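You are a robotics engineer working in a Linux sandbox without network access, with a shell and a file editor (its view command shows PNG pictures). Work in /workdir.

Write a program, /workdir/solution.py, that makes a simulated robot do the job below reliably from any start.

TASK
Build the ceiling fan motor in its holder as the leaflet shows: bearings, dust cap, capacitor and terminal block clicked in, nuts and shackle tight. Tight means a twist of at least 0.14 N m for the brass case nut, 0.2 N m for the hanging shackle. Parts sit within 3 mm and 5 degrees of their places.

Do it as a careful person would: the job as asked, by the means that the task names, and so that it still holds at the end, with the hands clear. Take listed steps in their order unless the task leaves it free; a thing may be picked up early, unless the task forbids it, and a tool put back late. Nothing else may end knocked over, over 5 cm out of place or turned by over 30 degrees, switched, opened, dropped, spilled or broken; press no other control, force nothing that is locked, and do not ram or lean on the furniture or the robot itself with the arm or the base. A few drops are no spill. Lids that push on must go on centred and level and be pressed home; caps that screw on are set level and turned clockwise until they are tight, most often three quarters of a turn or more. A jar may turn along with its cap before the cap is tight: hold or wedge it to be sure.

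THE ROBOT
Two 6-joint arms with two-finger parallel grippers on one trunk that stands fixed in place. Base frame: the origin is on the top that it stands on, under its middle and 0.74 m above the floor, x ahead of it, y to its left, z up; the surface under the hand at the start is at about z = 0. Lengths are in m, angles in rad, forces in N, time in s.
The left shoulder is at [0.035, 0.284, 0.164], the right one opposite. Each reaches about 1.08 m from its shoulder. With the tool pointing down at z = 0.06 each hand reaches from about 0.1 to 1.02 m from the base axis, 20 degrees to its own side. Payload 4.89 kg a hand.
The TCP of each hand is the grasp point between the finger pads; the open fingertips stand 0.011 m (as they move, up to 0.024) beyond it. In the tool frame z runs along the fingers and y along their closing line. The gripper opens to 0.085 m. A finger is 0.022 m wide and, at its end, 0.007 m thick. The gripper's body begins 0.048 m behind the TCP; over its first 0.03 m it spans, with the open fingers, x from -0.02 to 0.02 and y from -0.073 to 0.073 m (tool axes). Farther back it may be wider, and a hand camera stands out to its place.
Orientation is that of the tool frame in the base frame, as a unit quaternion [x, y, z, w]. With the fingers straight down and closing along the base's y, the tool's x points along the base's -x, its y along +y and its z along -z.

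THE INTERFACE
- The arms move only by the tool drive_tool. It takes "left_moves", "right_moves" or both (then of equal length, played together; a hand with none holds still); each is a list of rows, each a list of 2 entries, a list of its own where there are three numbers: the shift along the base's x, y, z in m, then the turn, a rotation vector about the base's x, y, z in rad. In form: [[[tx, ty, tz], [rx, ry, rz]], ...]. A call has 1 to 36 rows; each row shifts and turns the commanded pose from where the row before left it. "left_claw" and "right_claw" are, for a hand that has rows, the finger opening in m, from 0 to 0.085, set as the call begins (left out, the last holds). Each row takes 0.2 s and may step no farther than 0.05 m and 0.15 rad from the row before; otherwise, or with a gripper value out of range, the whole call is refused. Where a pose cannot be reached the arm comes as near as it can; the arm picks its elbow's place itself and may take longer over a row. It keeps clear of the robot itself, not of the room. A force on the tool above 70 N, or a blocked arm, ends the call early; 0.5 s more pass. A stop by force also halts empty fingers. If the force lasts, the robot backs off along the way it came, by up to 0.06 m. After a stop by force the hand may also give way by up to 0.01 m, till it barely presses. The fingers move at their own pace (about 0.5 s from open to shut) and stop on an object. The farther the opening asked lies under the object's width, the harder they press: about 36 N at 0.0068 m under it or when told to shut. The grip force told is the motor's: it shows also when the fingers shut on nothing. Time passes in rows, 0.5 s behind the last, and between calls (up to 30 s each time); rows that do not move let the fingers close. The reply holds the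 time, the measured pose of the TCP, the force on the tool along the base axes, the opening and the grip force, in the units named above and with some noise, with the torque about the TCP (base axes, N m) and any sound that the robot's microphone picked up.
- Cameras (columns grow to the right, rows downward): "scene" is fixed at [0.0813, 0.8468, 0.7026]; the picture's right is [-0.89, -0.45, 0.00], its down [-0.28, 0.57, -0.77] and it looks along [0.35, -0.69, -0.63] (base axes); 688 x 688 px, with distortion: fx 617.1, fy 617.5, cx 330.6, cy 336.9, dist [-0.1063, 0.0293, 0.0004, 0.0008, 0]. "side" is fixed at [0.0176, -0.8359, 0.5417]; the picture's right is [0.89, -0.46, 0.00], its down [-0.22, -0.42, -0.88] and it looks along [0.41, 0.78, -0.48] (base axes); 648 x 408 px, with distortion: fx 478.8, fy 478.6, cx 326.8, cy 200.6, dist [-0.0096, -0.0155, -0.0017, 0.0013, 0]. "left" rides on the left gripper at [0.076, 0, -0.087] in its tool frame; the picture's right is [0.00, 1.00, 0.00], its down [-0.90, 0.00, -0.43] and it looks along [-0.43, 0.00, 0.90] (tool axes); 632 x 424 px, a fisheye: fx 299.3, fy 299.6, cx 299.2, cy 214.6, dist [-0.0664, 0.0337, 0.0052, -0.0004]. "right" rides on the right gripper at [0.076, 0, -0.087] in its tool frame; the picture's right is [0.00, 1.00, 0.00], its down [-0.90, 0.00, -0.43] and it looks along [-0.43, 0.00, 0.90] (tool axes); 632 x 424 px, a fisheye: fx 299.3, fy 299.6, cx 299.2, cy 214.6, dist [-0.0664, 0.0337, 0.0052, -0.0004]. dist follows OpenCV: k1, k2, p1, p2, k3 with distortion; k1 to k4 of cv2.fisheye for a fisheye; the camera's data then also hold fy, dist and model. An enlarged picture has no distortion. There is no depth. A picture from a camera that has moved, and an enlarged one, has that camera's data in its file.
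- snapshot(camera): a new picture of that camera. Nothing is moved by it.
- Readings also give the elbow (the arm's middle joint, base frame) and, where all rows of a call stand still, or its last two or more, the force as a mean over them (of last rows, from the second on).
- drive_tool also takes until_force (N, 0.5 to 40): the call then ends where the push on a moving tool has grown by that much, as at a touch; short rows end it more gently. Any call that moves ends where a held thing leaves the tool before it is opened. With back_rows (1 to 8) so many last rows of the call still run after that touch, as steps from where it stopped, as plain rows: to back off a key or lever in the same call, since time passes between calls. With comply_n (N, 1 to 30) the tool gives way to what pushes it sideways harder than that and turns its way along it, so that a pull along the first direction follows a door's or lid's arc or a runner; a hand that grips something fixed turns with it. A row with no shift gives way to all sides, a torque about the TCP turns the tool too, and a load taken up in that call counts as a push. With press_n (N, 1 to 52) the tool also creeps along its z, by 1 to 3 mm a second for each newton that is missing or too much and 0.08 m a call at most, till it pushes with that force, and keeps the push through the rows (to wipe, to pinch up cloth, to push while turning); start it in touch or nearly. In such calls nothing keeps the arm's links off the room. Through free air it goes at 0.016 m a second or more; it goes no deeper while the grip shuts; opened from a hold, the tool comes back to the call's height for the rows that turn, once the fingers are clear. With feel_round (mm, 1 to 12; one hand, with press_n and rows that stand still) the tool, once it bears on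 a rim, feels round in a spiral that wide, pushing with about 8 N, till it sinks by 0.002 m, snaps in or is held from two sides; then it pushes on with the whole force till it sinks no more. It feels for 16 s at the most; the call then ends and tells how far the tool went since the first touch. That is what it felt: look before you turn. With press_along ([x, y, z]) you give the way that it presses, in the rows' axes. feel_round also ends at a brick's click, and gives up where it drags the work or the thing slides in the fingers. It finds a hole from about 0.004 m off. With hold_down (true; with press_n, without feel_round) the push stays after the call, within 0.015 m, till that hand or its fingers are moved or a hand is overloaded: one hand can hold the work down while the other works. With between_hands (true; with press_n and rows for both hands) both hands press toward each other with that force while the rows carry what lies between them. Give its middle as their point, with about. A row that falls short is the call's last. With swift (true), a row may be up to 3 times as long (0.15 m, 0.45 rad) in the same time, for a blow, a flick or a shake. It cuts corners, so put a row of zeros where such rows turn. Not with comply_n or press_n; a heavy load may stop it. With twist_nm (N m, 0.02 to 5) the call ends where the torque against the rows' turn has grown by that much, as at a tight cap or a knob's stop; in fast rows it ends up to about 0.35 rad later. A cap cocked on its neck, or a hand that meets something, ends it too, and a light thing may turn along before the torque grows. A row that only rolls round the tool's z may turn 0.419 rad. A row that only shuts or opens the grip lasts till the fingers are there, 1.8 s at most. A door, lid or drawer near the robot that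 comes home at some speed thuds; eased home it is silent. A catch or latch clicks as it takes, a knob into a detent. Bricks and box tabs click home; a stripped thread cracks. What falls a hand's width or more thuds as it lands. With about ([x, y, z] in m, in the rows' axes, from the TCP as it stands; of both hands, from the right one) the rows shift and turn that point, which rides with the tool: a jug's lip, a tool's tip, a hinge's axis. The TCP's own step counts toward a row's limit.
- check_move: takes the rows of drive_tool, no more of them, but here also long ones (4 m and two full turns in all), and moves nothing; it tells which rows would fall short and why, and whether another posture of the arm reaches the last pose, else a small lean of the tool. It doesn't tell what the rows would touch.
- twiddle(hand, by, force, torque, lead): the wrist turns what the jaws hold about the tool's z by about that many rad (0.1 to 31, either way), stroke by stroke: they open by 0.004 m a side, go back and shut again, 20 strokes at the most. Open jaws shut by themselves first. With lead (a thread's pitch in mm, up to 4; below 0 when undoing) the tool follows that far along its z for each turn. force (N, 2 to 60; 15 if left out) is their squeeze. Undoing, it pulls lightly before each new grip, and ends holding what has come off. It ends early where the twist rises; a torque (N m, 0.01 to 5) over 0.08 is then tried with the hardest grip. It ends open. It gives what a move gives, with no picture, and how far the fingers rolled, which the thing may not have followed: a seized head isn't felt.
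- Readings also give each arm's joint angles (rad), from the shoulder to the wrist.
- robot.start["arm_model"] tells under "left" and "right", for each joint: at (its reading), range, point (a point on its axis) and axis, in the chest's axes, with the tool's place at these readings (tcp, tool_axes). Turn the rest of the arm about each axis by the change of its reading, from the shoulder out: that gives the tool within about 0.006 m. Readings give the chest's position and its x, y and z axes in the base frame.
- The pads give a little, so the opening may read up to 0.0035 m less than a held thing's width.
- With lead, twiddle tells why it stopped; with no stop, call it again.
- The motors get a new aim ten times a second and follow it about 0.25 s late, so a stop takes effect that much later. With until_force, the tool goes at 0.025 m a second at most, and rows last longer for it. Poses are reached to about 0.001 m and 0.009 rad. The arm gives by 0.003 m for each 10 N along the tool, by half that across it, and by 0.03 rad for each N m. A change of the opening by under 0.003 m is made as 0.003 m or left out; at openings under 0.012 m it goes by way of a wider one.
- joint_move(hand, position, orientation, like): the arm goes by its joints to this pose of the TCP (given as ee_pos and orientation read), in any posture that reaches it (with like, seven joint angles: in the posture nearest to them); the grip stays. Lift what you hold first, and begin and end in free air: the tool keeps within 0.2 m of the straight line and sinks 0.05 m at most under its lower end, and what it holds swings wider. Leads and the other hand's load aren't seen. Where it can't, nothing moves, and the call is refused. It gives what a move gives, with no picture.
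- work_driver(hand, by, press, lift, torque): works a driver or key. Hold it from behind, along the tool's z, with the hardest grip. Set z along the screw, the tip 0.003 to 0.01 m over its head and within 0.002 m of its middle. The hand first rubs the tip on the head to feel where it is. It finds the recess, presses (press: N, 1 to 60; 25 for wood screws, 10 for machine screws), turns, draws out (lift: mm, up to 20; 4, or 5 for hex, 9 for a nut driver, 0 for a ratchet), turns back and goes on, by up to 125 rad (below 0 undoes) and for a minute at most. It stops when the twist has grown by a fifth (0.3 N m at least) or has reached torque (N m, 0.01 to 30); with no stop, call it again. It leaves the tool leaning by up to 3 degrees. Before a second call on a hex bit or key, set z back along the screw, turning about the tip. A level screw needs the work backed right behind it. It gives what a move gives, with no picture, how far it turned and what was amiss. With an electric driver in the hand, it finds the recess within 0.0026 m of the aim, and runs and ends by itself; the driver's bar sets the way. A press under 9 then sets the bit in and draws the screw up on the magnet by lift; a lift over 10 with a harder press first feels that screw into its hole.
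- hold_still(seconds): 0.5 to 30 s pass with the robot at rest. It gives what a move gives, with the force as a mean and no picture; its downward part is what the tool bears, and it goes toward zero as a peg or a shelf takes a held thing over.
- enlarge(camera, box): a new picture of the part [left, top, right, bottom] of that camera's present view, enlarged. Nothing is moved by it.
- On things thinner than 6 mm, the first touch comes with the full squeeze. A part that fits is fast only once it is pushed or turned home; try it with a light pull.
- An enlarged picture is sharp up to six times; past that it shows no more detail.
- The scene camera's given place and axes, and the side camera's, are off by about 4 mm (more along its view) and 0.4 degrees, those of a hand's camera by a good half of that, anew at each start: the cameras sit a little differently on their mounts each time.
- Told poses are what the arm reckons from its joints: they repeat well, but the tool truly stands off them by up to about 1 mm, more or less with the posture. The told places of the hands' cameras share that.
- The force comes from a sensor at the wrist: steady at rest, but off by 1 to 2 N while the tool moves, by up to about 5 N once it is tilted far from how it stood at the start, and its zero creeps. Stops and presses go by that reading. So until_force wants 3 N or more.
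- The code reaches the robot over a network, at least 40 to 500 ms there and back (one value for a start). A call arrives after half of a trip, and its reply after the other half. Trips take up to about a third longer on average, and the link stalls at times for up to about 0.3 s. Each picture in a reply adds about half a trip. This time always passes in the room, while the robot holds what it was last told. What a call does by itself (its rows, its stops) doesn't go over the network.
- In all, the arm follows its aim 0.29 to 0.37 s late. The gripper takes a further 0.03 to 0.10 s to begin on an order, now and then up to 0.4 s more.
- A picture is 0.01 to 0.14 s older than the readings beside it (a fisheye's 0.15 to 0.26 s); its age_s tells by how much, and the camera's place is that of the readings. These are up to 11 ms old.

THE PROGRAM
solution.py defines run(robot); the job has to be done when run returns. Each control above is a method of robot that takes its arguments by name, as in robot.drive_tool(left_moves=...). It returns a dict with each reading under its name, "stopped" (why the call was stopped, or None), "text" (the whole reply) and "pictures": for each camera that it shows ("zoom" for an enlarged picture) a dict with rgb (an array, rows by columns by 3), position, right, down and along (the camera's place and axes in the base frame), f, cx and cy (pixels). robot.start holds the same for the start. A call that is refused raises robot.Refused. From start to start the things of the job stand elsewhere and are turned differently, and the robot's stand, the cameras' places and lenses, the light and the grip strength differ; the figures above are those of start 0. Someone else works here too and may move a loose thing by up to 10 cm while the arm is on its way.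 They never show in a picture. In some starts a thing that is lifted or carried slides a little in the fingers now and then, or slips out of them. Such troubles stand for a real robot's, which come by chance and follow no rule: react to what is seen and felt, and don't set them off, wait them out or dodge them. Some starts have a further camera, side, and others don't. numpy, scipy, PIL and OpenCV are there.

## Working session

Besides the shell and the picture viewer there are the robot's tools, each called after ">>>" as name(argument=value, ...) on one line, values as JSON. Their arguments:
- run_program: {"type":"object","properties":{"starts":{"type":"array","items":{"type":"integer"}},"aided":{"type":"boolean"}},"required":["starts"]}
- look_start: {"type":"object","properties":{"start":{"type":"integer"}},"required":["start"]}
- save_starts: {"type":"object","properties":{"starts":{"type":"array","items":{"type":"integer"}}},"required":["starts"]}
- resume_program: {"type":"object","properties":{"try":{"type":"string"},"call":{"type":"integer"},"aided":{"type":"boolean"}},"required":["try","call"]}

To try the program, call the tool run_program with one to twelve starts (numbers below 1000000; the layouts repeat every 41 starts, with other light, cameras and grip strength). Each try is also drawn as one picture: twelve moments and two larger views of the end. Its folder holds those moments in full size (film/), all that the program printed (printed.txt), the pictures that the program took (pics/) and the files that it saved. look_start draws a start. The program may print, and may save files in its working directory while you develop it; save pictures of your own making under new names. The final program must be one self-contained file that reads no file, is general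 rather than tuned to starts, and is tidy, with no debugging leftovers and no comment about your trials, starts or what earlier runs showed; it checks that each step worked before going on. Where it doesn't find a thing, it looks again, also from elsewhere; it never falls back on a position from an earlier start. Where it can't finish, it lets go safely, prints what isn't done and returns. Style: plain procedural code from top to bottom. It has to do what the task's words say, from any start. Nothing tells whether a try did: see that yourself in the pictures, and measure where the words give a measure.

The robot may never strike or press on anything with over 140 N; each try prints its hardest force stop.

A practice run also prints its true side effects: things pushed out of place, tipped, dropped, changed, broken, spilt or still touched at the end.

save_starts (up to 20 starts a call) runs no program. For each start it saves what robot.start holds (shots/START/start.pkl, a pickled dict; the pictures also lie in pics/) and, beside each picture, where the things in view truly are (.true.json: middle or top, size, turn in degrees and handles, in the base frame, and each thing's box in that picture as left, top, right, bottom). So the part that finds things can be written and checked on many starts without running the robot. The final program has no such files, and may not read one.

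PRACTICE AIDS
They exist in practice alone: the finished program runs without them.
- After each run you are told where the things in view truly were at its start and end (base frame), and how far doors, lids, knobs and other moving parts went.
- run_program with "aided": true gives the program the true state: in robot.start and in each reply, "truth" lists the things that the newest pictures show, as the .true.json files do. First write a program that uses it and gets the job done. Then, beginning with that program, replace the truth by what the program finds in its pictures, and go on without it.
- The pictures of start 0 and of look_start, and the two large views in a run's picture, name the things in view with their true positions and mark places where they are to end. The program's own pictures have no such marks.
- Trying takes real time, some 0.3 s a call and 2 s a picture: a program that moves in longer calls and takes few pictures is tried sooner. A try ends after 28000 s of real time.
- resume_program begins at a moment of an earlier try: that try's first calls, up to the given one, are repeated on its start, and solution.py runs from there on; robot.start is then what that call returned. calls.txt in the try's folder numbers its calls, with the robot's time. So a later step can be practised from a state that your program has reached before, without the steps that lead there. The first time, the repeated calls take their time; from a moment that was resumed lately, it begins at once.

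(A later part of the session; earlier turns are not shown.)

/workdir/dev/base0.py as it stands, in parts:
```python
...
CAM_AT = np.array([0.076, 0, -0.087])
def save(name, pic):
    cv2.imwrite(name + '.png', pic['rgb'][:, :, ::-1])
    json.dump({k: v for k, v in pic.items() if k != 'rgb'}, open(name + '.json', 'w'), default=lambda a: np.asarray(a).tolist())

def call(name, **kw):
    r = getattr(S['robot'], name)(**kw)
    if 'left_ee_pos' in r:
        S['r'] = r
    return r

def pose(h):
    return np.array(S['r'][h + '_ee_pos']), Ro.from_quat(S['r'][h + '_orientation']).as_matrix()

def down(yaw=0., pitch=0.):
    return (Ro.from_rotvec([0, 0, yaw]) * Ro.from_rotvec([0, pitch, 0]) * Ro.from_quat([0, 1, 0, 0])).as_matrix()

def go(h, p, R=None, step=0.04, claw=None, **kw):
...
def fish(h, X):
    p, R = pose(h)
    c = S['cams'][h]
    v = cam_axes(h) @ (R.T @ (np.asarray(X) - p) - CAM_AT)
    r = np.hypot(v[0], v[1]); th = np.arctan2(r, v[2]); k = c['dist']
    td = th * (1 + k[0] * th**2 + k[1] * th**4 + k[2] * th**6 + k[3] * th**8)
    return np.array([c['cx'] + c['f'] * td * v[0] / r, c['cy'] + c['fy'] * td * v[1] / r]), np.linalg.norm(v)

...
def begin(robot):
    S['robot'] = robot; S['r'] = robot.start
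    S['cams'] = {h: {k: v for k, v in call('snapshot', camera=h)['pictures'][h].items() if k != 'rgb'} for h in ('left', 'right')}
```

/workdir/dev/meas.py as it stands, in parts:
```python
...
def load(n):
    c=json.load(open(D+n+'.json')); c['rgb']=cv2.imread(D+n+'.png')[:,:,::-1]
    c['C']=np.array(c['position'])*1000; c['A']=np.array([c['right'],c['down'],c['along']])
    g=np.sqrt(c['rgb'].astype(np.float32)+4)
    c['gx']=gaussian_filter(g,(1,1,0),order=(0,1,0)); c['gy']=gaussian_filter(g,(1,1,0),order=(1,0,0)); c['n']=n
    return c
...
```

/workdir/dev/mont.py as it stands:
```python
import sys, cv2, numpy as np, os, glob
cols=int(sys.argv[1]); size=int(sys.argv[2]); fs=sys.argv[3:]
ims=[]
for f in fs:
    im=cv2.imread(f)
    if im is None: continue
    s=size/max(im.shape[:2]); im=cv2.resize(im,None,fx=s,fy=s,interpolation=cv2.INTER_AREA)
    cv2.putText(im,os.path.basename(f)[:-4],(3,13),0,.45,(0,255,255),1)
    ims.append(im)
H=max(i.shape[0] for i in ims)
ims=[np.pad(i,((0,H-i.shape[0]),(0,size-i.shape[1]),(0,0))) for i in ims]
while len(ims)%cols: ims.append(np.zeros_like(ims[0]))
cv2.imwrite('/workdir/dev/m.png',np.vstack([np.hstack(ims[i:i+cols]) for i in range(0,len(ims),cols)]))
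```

View /workdir/dev/m.png

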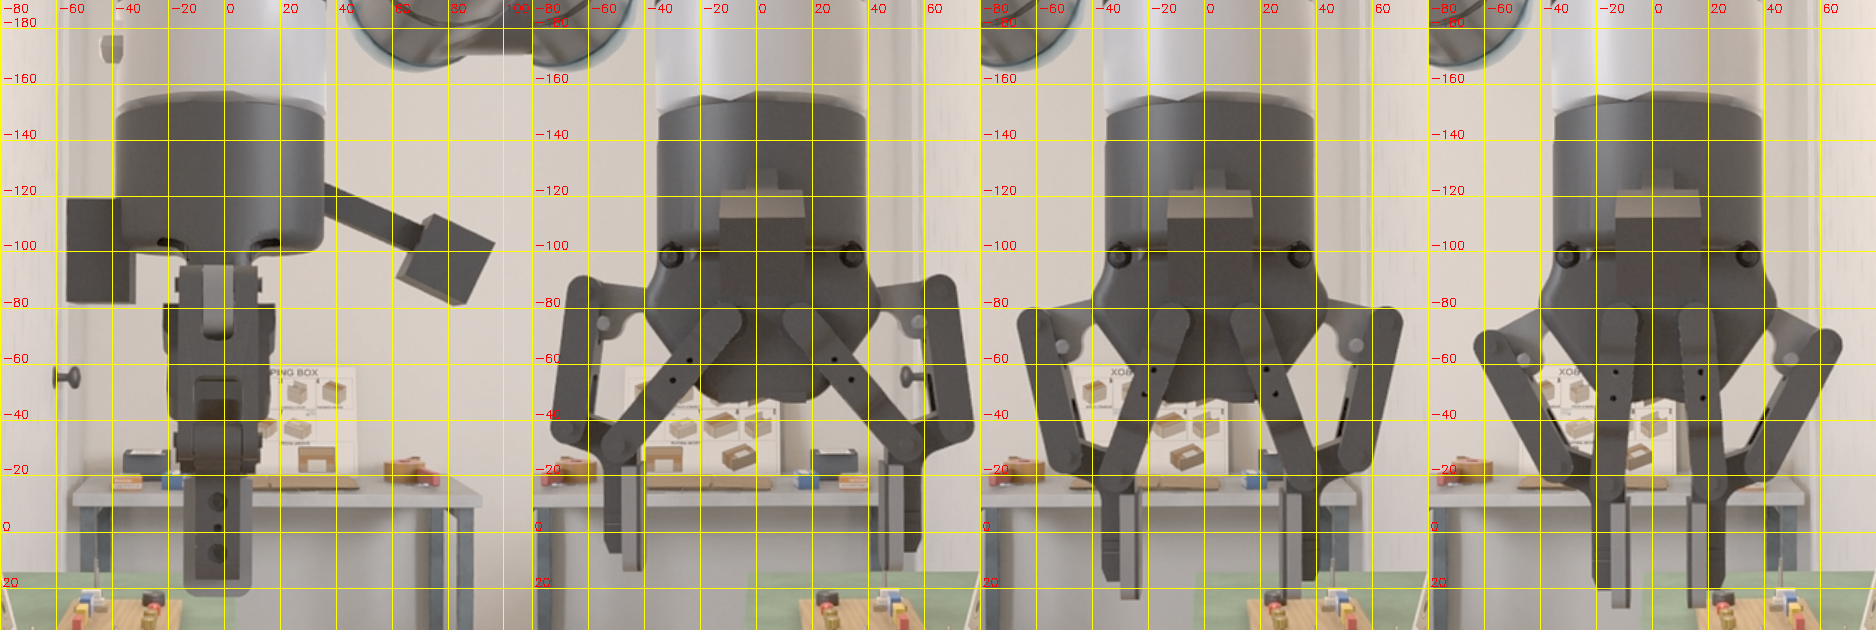

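```bash
cd /workdir
mkdir -p src; cat > src/10_arm.py <<'EOF'
import cv2
import numpy as np
from scipy.ndimage import maximum_filter
from scipy.spatial.transform import Rotation

MM = 0.001
UP = np.array([0., 0., 1.])
HANDS = ('right', 'left')
OTHER = {'left': 'right', 'right': 'left'}
MIRROR = {'left': np.array([1., -1., 1.]), 'right': np.ones(3)}
SHOULDER = np.array([0.06, -0.42, 0.164])
JOINT_LOW = np.array([-2.9, -1.6, 0.2, -1.1, 0.45, -3.0])
JOINT_HIGH = np.array([2.9, 1.9, 2.8, 4.7, 2.7, 3.0])
CAMERA_AT = np.array([0.076, 0., -0.087])
STILL = [[0, 0, 0], [0, 0, 0]]

W = {}


class Trouble(Exception):
    """A step did not work."""


# ---------------------------------------------------------------- geometry

def rot(v):
    return cv2.Rodrigues(np.asarray(v, float))[0]


def rotvec(R):
    return Rotation.from_matrix(R).as_rotvec()


def norm(v):
    return np.linalg.norm(v, axis=-1)


def unit(v):
    v = np.asarray(v, float)
    return v / (norm(v)[..., None] + 1e-12)


def cross(a, b):
    return np.array([a[1] * b[2] - a[2] * b[1], a[2] * b[0] - a[0] * b[2], a[0] * b[1] - a[1] * b[0]])


def level(angle):
    return np.array([np.cos(angle), np.sin(angle), 0.])


def frame(p=(0, 0, 0), R=None):
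    T = np.eye(4)
    T[:3, 3] = p
    if R is not None:
        T[:3, :3] = R
    return T


def inverse(T):
    return frame(-T[:3, :3].T @ T[:3, 3], T[:3, :3].T)


def moved(T, points):
    return points @ T[:3, :3].T + T[:3, 3]


def shifted(T, d):
    return frame(T[:3, 3] + d, T[:3, :3])


def turned(T, v, about=None):
    about = T[:3, 3] if about is None else about
    return frame(about + rot(v) @ (T[:3, 3] - about), rot(v) @ T[:3, :3])


def swing(a, b):
    """The shortest turn that takes direction a to direction b, as a rotation vector."""
    n = cross(a, b)
    return (unit(n) if norm(n) > 1e-9 else np.array([1., 0, 0])) * np.arctan2(norm(n), a @ b)


def heading(v):
    return np.arctan2(v[1], v[0])


def tilt_of(T):
    return np.arccos(np.clip(T[2, 2], -1, 1))


def downward(yaw, lean=0.):
    """Tool axes with the fingers down, leaning towards yaw. At a positive lean the camera is on the upper side."""
    return rot([0, 0, yaw]) @ rot([0, np.pi - lean, 0]) @ rot([0, 0, np.pi])


# ---------------------------------------------------------------- the arms' shape

def joints_for(hand, T):
    m = MIRROR[hand]
    z, x = T[:3, 2] * m, T[:3, 0] * m
    w = T[:3, 3] * m - 0.242 * z - SHOULDER
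    r = np.hypot(w[0], w[1])
    if r < 0.15:
        return None
    q1 = heading(w) - np.arcsin(0.134 / r)
    ahead, side = level(q1), level(q1 + np.pi / 2)
    u = unit(cross(z, side))
    a, b = (w - 0.1 * u) @ ahead, (w - 0.1 * u)[2]
    c = (a * a + b * b - 0.425 ** 2 - 0.392 ** 2) / (2 * 0.425 * 0.392)
    if abs(c) > 1:
        return None
    q3 = np.arccos(c)
    q2 = np.arctan2(a, b) - np.arctan2(0.392 * np.sin(q3), 0.425 + 0.392 * c)
    q = np.array([q1, q2, q3, q2 + q3 + np.arctan2(u[2], u @ ahead), np.arccos(z @ side),
                  np.arctan2(x @ cross(u, z), -x @ u)])
    return q if np.all(q > JOINT_LOW) and np.all(q < JOINT_HIGH) else None


def arm_at(hand, q):
    """The tool's frame, and balls (x, y, z, radius) that fill the arm: 28 for its links, then 12 for its wrist."""
    ahead, side = level(q[0]), level(q[0] + np.pi / 2)
    elbow = SHOULDER + 0.425 * (ahead * np.sin(q[1]) + UP * np.cos(q[1]))
    wrist = elbow + 0.392 * (ahead * np.sin(q[1] + q[2]) + UP * np.cos(q[1] + q[2]))
    u = ahead * np.cos(q[3] - q[1] - q[2]) + UP * np.sin(q[3] - q[1] - q[2])
    z = side * np.cos(q[4]) + cross(side, u) * np.sin(q[4])
    x = cross(u, z) * np.sin(q[5]) - u * np.cos(q[5])
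    w = wrist + 0.134 * side + 0.1 * u
    links = [(SHOULDER - 0.14 * UP, SHOULDER + 0.01 * UP, 0.072, 4),
             (SHOULDER + 0.06 * side, SHOULDER + 0.16 * side, 0.066, 4),
             (0.9 * SHOULDER + 0.1 * elbow + 0.138 * side, elbow + 0.138 * side, 0.058, 9),
             (elbow + 0.01 * side, elbow + 0.16 * side, 0.064, 3),
             (0.9 * elbow + 0.1 * wrist, 0.15 * elbow + 0.85 * wrist, 0.046, 8),
             (wrist - 0.02 * side, wrist + 0.09 * side, 0.047, 4),
             (w - 0.125 * u, w - 0.04 * u, 0.047, 3),
             (w - 0.025 * z, w + 0.09 * z, 0.045, 5)]
    m = MIRROR[hand]
    balls = np.vstack([np.c_[np.linspace(a, b, n) * m, np.full(n, r)] for a, b, r, n in links])
    return frame((w + 0.242 * z) * m, np.c_[x * m, cross(z * m, x * m), z * m]), balls


def finger_reach(width):
    """How far the fingertips stand beyond the TCP at this opening."""
    return 0.0243 - 0.05715 + np.sqrt(0.05715 ** 2 - ((width - 0.012) / 2) ** 2)


def hand_boxes(width, shut=None):
    """Low and high corners of boxes that fill the hand while it shuts from width to shut. The pads come first."""
    shut = width if shut is None else shut
    tip, root = finger_reach(shut) / MM, finger_reach(width) / MM - 37.5
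    a, b = shut / 2 / MM, width / 2 / MM
    finger = [(-11, a, root, 11, b + 7, tip), (-8, a + 7, root, 8, b + 14, tip - 6),
              (-14, a + 1, root - 22, 14, b + 36, root + 4)]
    boxes = [box for x0, y0, z0, x1, y1, z1 in finger
             for box in ((x0, y0, z0, x1, y1, z1), (x0, -y1, z0, x1, -y0, z1))]
    span = 67 + b / 5
    boxes += [(-21, -span, -100, 21, span, -46), (-21, a - 8, -50, 21, b + 20, root - 8),
              (-21, -b - 20, -50, 21, 8 - a, root - 8), (-40, -32, -160, 40, 32, -98), (-26, -41, -160, 26, 41, -98),
              (-58, -22, -122, -30, 22, -80), (62, -17, -116, 101, 17, -79), (38, -8, -128, 75, 8, -100)]
    return np.array(boxes).reshape(-1, 2, 3) * MM


def box_gaps(boxes, points):
    """Distance of every point from every box (below zero inside)."""
    d = np.maximum(boxes[:, None, 0] - points, points - boxes[:, None, 1])
    return np.sqrt((np.maximum(d, 0) ** 2).sum(-1)) + np.minimum(d.max(-1), 0)


def ball_gap(a, b):
    return (norm(a[:, None, :3] - b[:, :3]) - a[:, None, 3] - b[:, 3]).min()


def own_gap(T, balls, boxes):
    """How near the hand and wrist come to their own arm."""
    hand = box_gaps(boxes, moved(inverse(T), balls[:28, :3])) - balls[:28, 3]
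    return min(hand.min(), ball_gap(balls[32:], balls[:17]))
EOF
cat > dev/e4.py <<'EOF'
def run(robot):
    begin(robot)
    import os
    first = not os.path.exists('/workdir/dev/chk.pkl')
    if robot.start['right_ee_pos'][1] < -.6:
        go('right', [0.45, -0.55, 0.33])
    go('left', [0.42, 0.45, 0.35], down(0))
    for h, sg in (('right', -1), ('left', 1)):
        for i, (x, y) in enumerate([(.48, .1), (.48, .32), (.48, .53), (.28, .53), (.27, .31), (.22, .1)]):
            R = down(0, .0 if x > .4 else .35)
            go(h, np.array([x, sg * y, .41]) - R @ CAM_AT, R)
            call('drive_tool', **{h + '_moves': [STILL]})
            uv, d = fish(h, [x + (.07 if x > .4 else .0), sg * y, 0])
            b = [int(uv[0] - 135), max(0, int(uv[1] - 135)), int(uv[0] + 135)]; b.append(b[1] + 270)
            save(f's_{h}{i}', call('enlarge', camera=h, box=b)['pictures']['zoom'])
        go(h, [0.40, sg * .45, 0.35], down(0))
    if not first:
        return
    h = 'right'
    go(h, [.33, -.25, .25])
    for d in (0, 0, .0002, .0002, .0002, .0002, -.0002, -.0002, -.0002, -.0002, .001, -.001):
        r = call('drive_tool', right_moves=[[[d, d, d], [0, 0, 0]], STILL]); print(d, r['right_ee_pos'], r['right_orientation'])
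    rng = np.random.default_rng(0); out = []
    p0, R0 = pose(h)
    while len(out) < 300:
        a, rr = rng.uniform(-.9, 1.4), rng.uniform(.12, .3)
        T = frame([.06 + rr * np.cos(a), -.42 + rr * np.sin(a), rng.uniform(.03, .2)], rot(level(rng.uniform(0, 7)) * rng.uniform(0, .8)) @ down(rng.uniform(-2.5, 2.5)))
        q = joints_for(h, T)
        if q is None: continue
        g = own_gap(T, arm_at(h, q)[1], hand_boxes(.085))
        if not -.03 < g < .04: continue
        q0 = joints_for(h, frame(p0, R0))
        Ts = [frame(p0, R0)] + [arm_at(h, q0 + (q - q0) * s)[0] for s in np.linspace(0, 1, 9)[1:]]
        gs = [own_gap(*arm_at(h, q0 + (q - q0) * s), hand_boxes(.085)) for s in np.linspace(0, 1, 9)]
        if min(gs) < g - 1e-4: continue
        rows = [[(b[:3, 3] - a[:3, 3]).tolist(), rotvec(b[:3, :3] @ a[:3, :3].T).tolist()] for a, b in zip(Ts, Ts[1:])]
        out.append((T, g, robot.check_move(right_moves=rows)['text']))
    pickle.dump(out, open('/workdir/dev/chk.pkl', 'wb'))
EOF
cat src/10_arm.py dev/base0.py dev/e4.py > solution.py
```

```text
(no output)
```

>>> run_program(starts=[0])

```text
start 0: the program ran to its end; ended at 199 s after 354 calls; force stops 0; side effects: none; picture: runs/007_start0/film.png
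truly, at the start (base frame, m): bright rotor ring middle [0.621, 0.421, 0.01], turned 5.0 degrees; rewound stator middle [0.441, -0.148, 0.082], turned -69.0 degrees; brass spacer middle [0.227, -0.244, 0.007], turned -83.0 degrees; small copper-brown cover middle [0.44, 0.23, 0.019], turned -90.0 degrees; case washer middle [0.438, -0.259, 0.021], turned -90.0 degrees; case washer middle [0.438, -0.305, 0.021], turned -90.0 degrees; case washer middle [0.438, -0.351, 0.021], turned -90.0 degrees; blue carrier plate middle [0.204, 0.397, 0.014], turned -13.0 degrees; black rubber sleeve middle [0.301, -0.342, 0.014], turned -51.0 degrees; copper-brown canopy middle [0.176, 0.147, 0.034], turned 104.0 degrees; red-sealed bearing middle [0.184, -0.294, 0.005], turned 33.0 degrees; brass case nut middle [0.214, 0.016, 0.01], turned 49.0 degrees; brass case nut middle [0.238, -0.057, 0.01], turned 30.0 degrees; brass case nut middle [0.23, -0.382, 0.01], turned 114.0 degrees; blue-sealed bearing middle [0.261, -0.148, 0.006], turned -2.0 degrees; steel dust cap middle [0.548, -0.386, 0.006], turned 168.0 degrees
truly, at the end (base frame, m): bright rotor ring middle [0.621, 0.421, 0.01], turned 5.0 degrees; rewound stator middle [0.441, -0.148, 0.082], turned -69.0 degrees; brass spacer middle [0.227, -0.244, 0.007], turned -83.0 degrees; small copper-brown cover middle [0.44, 0.23, 0.019], turned -90.0 degrees; case washer middle [0.438, -0.259, 0.021], turned -90.0 degrees; case washer middle [0.438, -0.305, 0.021], turned -90.0 degrees; case washer middle [0.438, -0.351, 0.021], turned -90.0 degrees; blue carrier plate middle [0.204, 0.397, 0.014], turned -13.0 degrees; black rubber sleeve middle [0.301, -0.342, 0.014], turned -51.0 degrees; copper-brown canopy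 middle [0.176, 0.147, 0.034], turned 104.0 degrees; red-sealed bearing middle [0.184, -0.294, 0.005], turned 33.0 degrees; brass case nut middle [0.214, 0.016, 0.01], turned 49.0 degrees; brass case nut middle [0.238, -0.057, 0.01], turned 30.0 degrees; brass case nut middle [0.23, -0.382, 0.01], turned 114.0 degrees; blue-sealed bearing middle [0.261, -0.148, 0.006], turned -2.0 degrees; steel dust cap middle [0.548, -0.386, 0.006], turned 168.0 degrees
0 [0.3296, -0.2503, 0.2495] [0.0, 1.0, 0.001, -0.001]
0 [0.3296, -0.2503, 0.2495] [0.0, 1.0, 0.001, -0.001]
0.0002 [0.3296, -0.2503, 0.2495] [0.0, 1.0, 0.001, -0.001]
0.0002 [0.3308, -0.2497, 0.2506] [0.0, 1.0, 0.001, -0.001]
0.0002 [0.3308, -0.2498, 0.2505] [0.0, 1.0, 0.001, -0.001]
0.0002 [0.3308, -0.2498, 0.2505] [0.0, 1.0, 0.001, -0.001]
-0.0002 [0.3308, -0.2498, 0.2505] [0.0, 1.0, 0.001, -0.001]
-0.0002 [0.3308, -0.2498, 0.2505] [0.0, 1.0, 0.001, -0.001]
-0.0002 [0.3297, -0.25, 0.2497] [0.0, 1.0, 0.001, -0.001]
-0.0002 [0.3297, -0.25, 0.2497] [0.0, 1.0, 0.001, -0.001]
0.001 [0.3307, -0.2495, 0.2507] [0.0, 1.0, 0.001, -0.001]
-0.001 [0.3299, -0.25, 0.25] [0.0, 1.0, 0.001, -0.001]
```

```bash
cd /workdir/runs/007*; python3 /workdir/dev/mont.py 6 316 s_right3.png s_right4.png s_right5.png s_left5.png s_left4.png s_left3.png s_right2.png s_right1.png s_right0.png s_left0.png s_left1.png s_left2.png; cat s_right2.json s_right4.json | grep -o '"f".*' ; python3 -c "
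import pickle,numpy as np
o=pickle.load(open('/workdir/dev/chk.pkl','rb'))
g=np.array([x[1] for x in o]); ok=np.array(['every' in x[2] for x in o])
for a in np.arange(-.03,.04,.005): m=(g>=a)&(g<a+.005); print(round(a,3),m.sum(),ok[m].sum(),end=' | ')
print([x[2][:110] for x in o if x[1]>.02 and 'every' not in x[2]][:4])
"
```

```text
"f": 498.6, "cx": 319.3, "cy": 516.2, "age_s": 0.235}{"position": [0.2688, -0.3094, 0.4096], "right": [-0.002, 1.0, 0.0026], "down": [0.995, 0.0017, 0.1004], "along": [0.1004, 0.0028, -0.9949], "f": 557.6, "cx": 319.2, "cy": 395.4, "age_s": 0.248}
-0.03 14 0 | -0.025 8 0 | -0.02 15 0 | -0.015 22 0 | -0.01 14 0 | -0.005 18 1 | 0.0 26 4 | 0.005 21 10 | 0.01 24 13 | 0.015 21 18 | 0.02 26 24 | 0.025 36 35 | 0.03 26 26 | 0.035 29 29 | 0.04 0 0 | ["right hand would fall short: row 8 (row 8: the arm would meet the robot's body; short by 0.008 m and 0.017 rad", "right hand would fall short: row 7, 8 (row 7: the arm would meet the robot's body; short by 0.017 m and 0.035 ", "right hand would fall short: row 7, 8 (row 7: the arm would meet the robot's body; short by 0.033 m and 0.105 "]
```

View /workdir/dev/m.png

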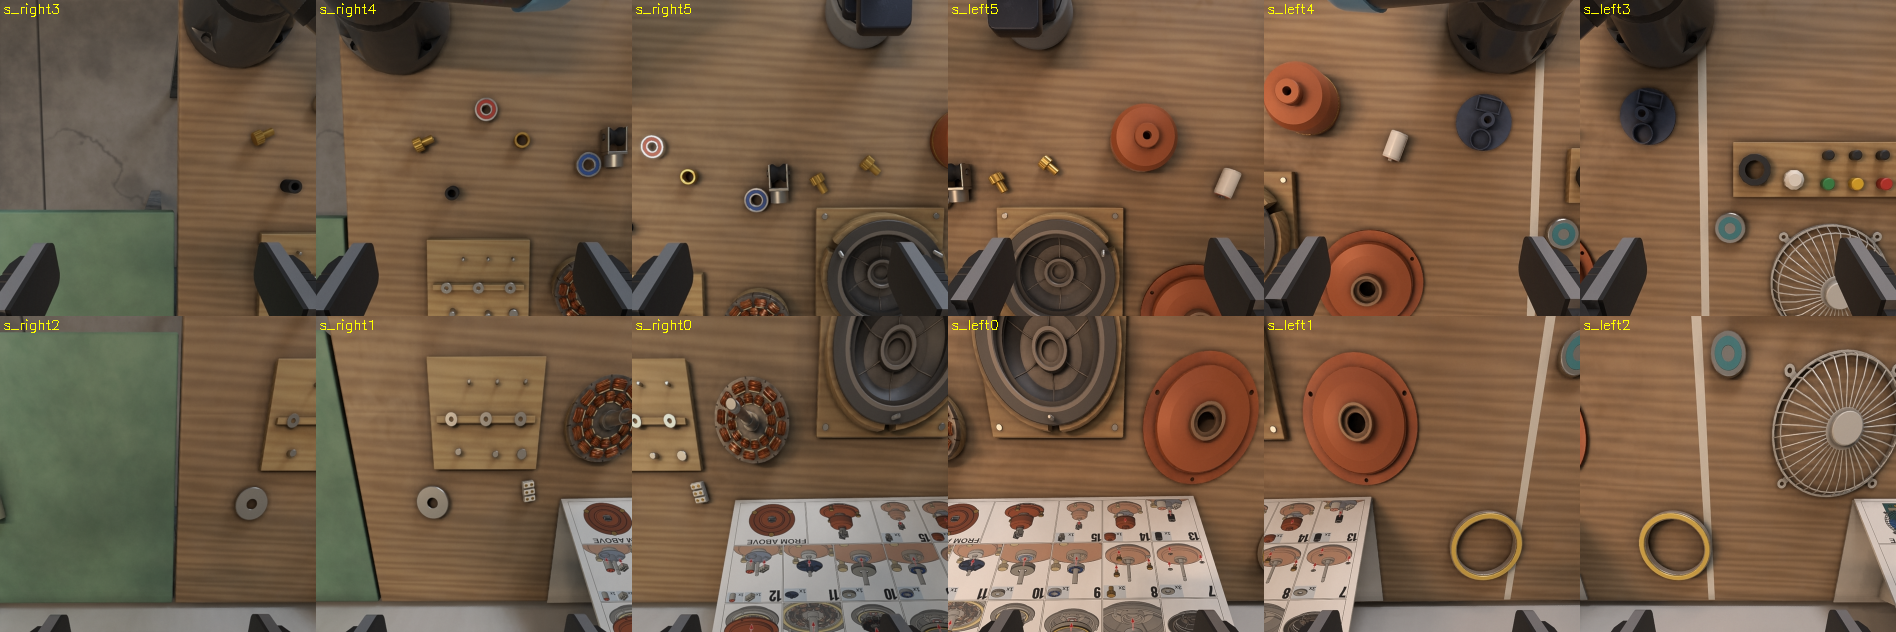

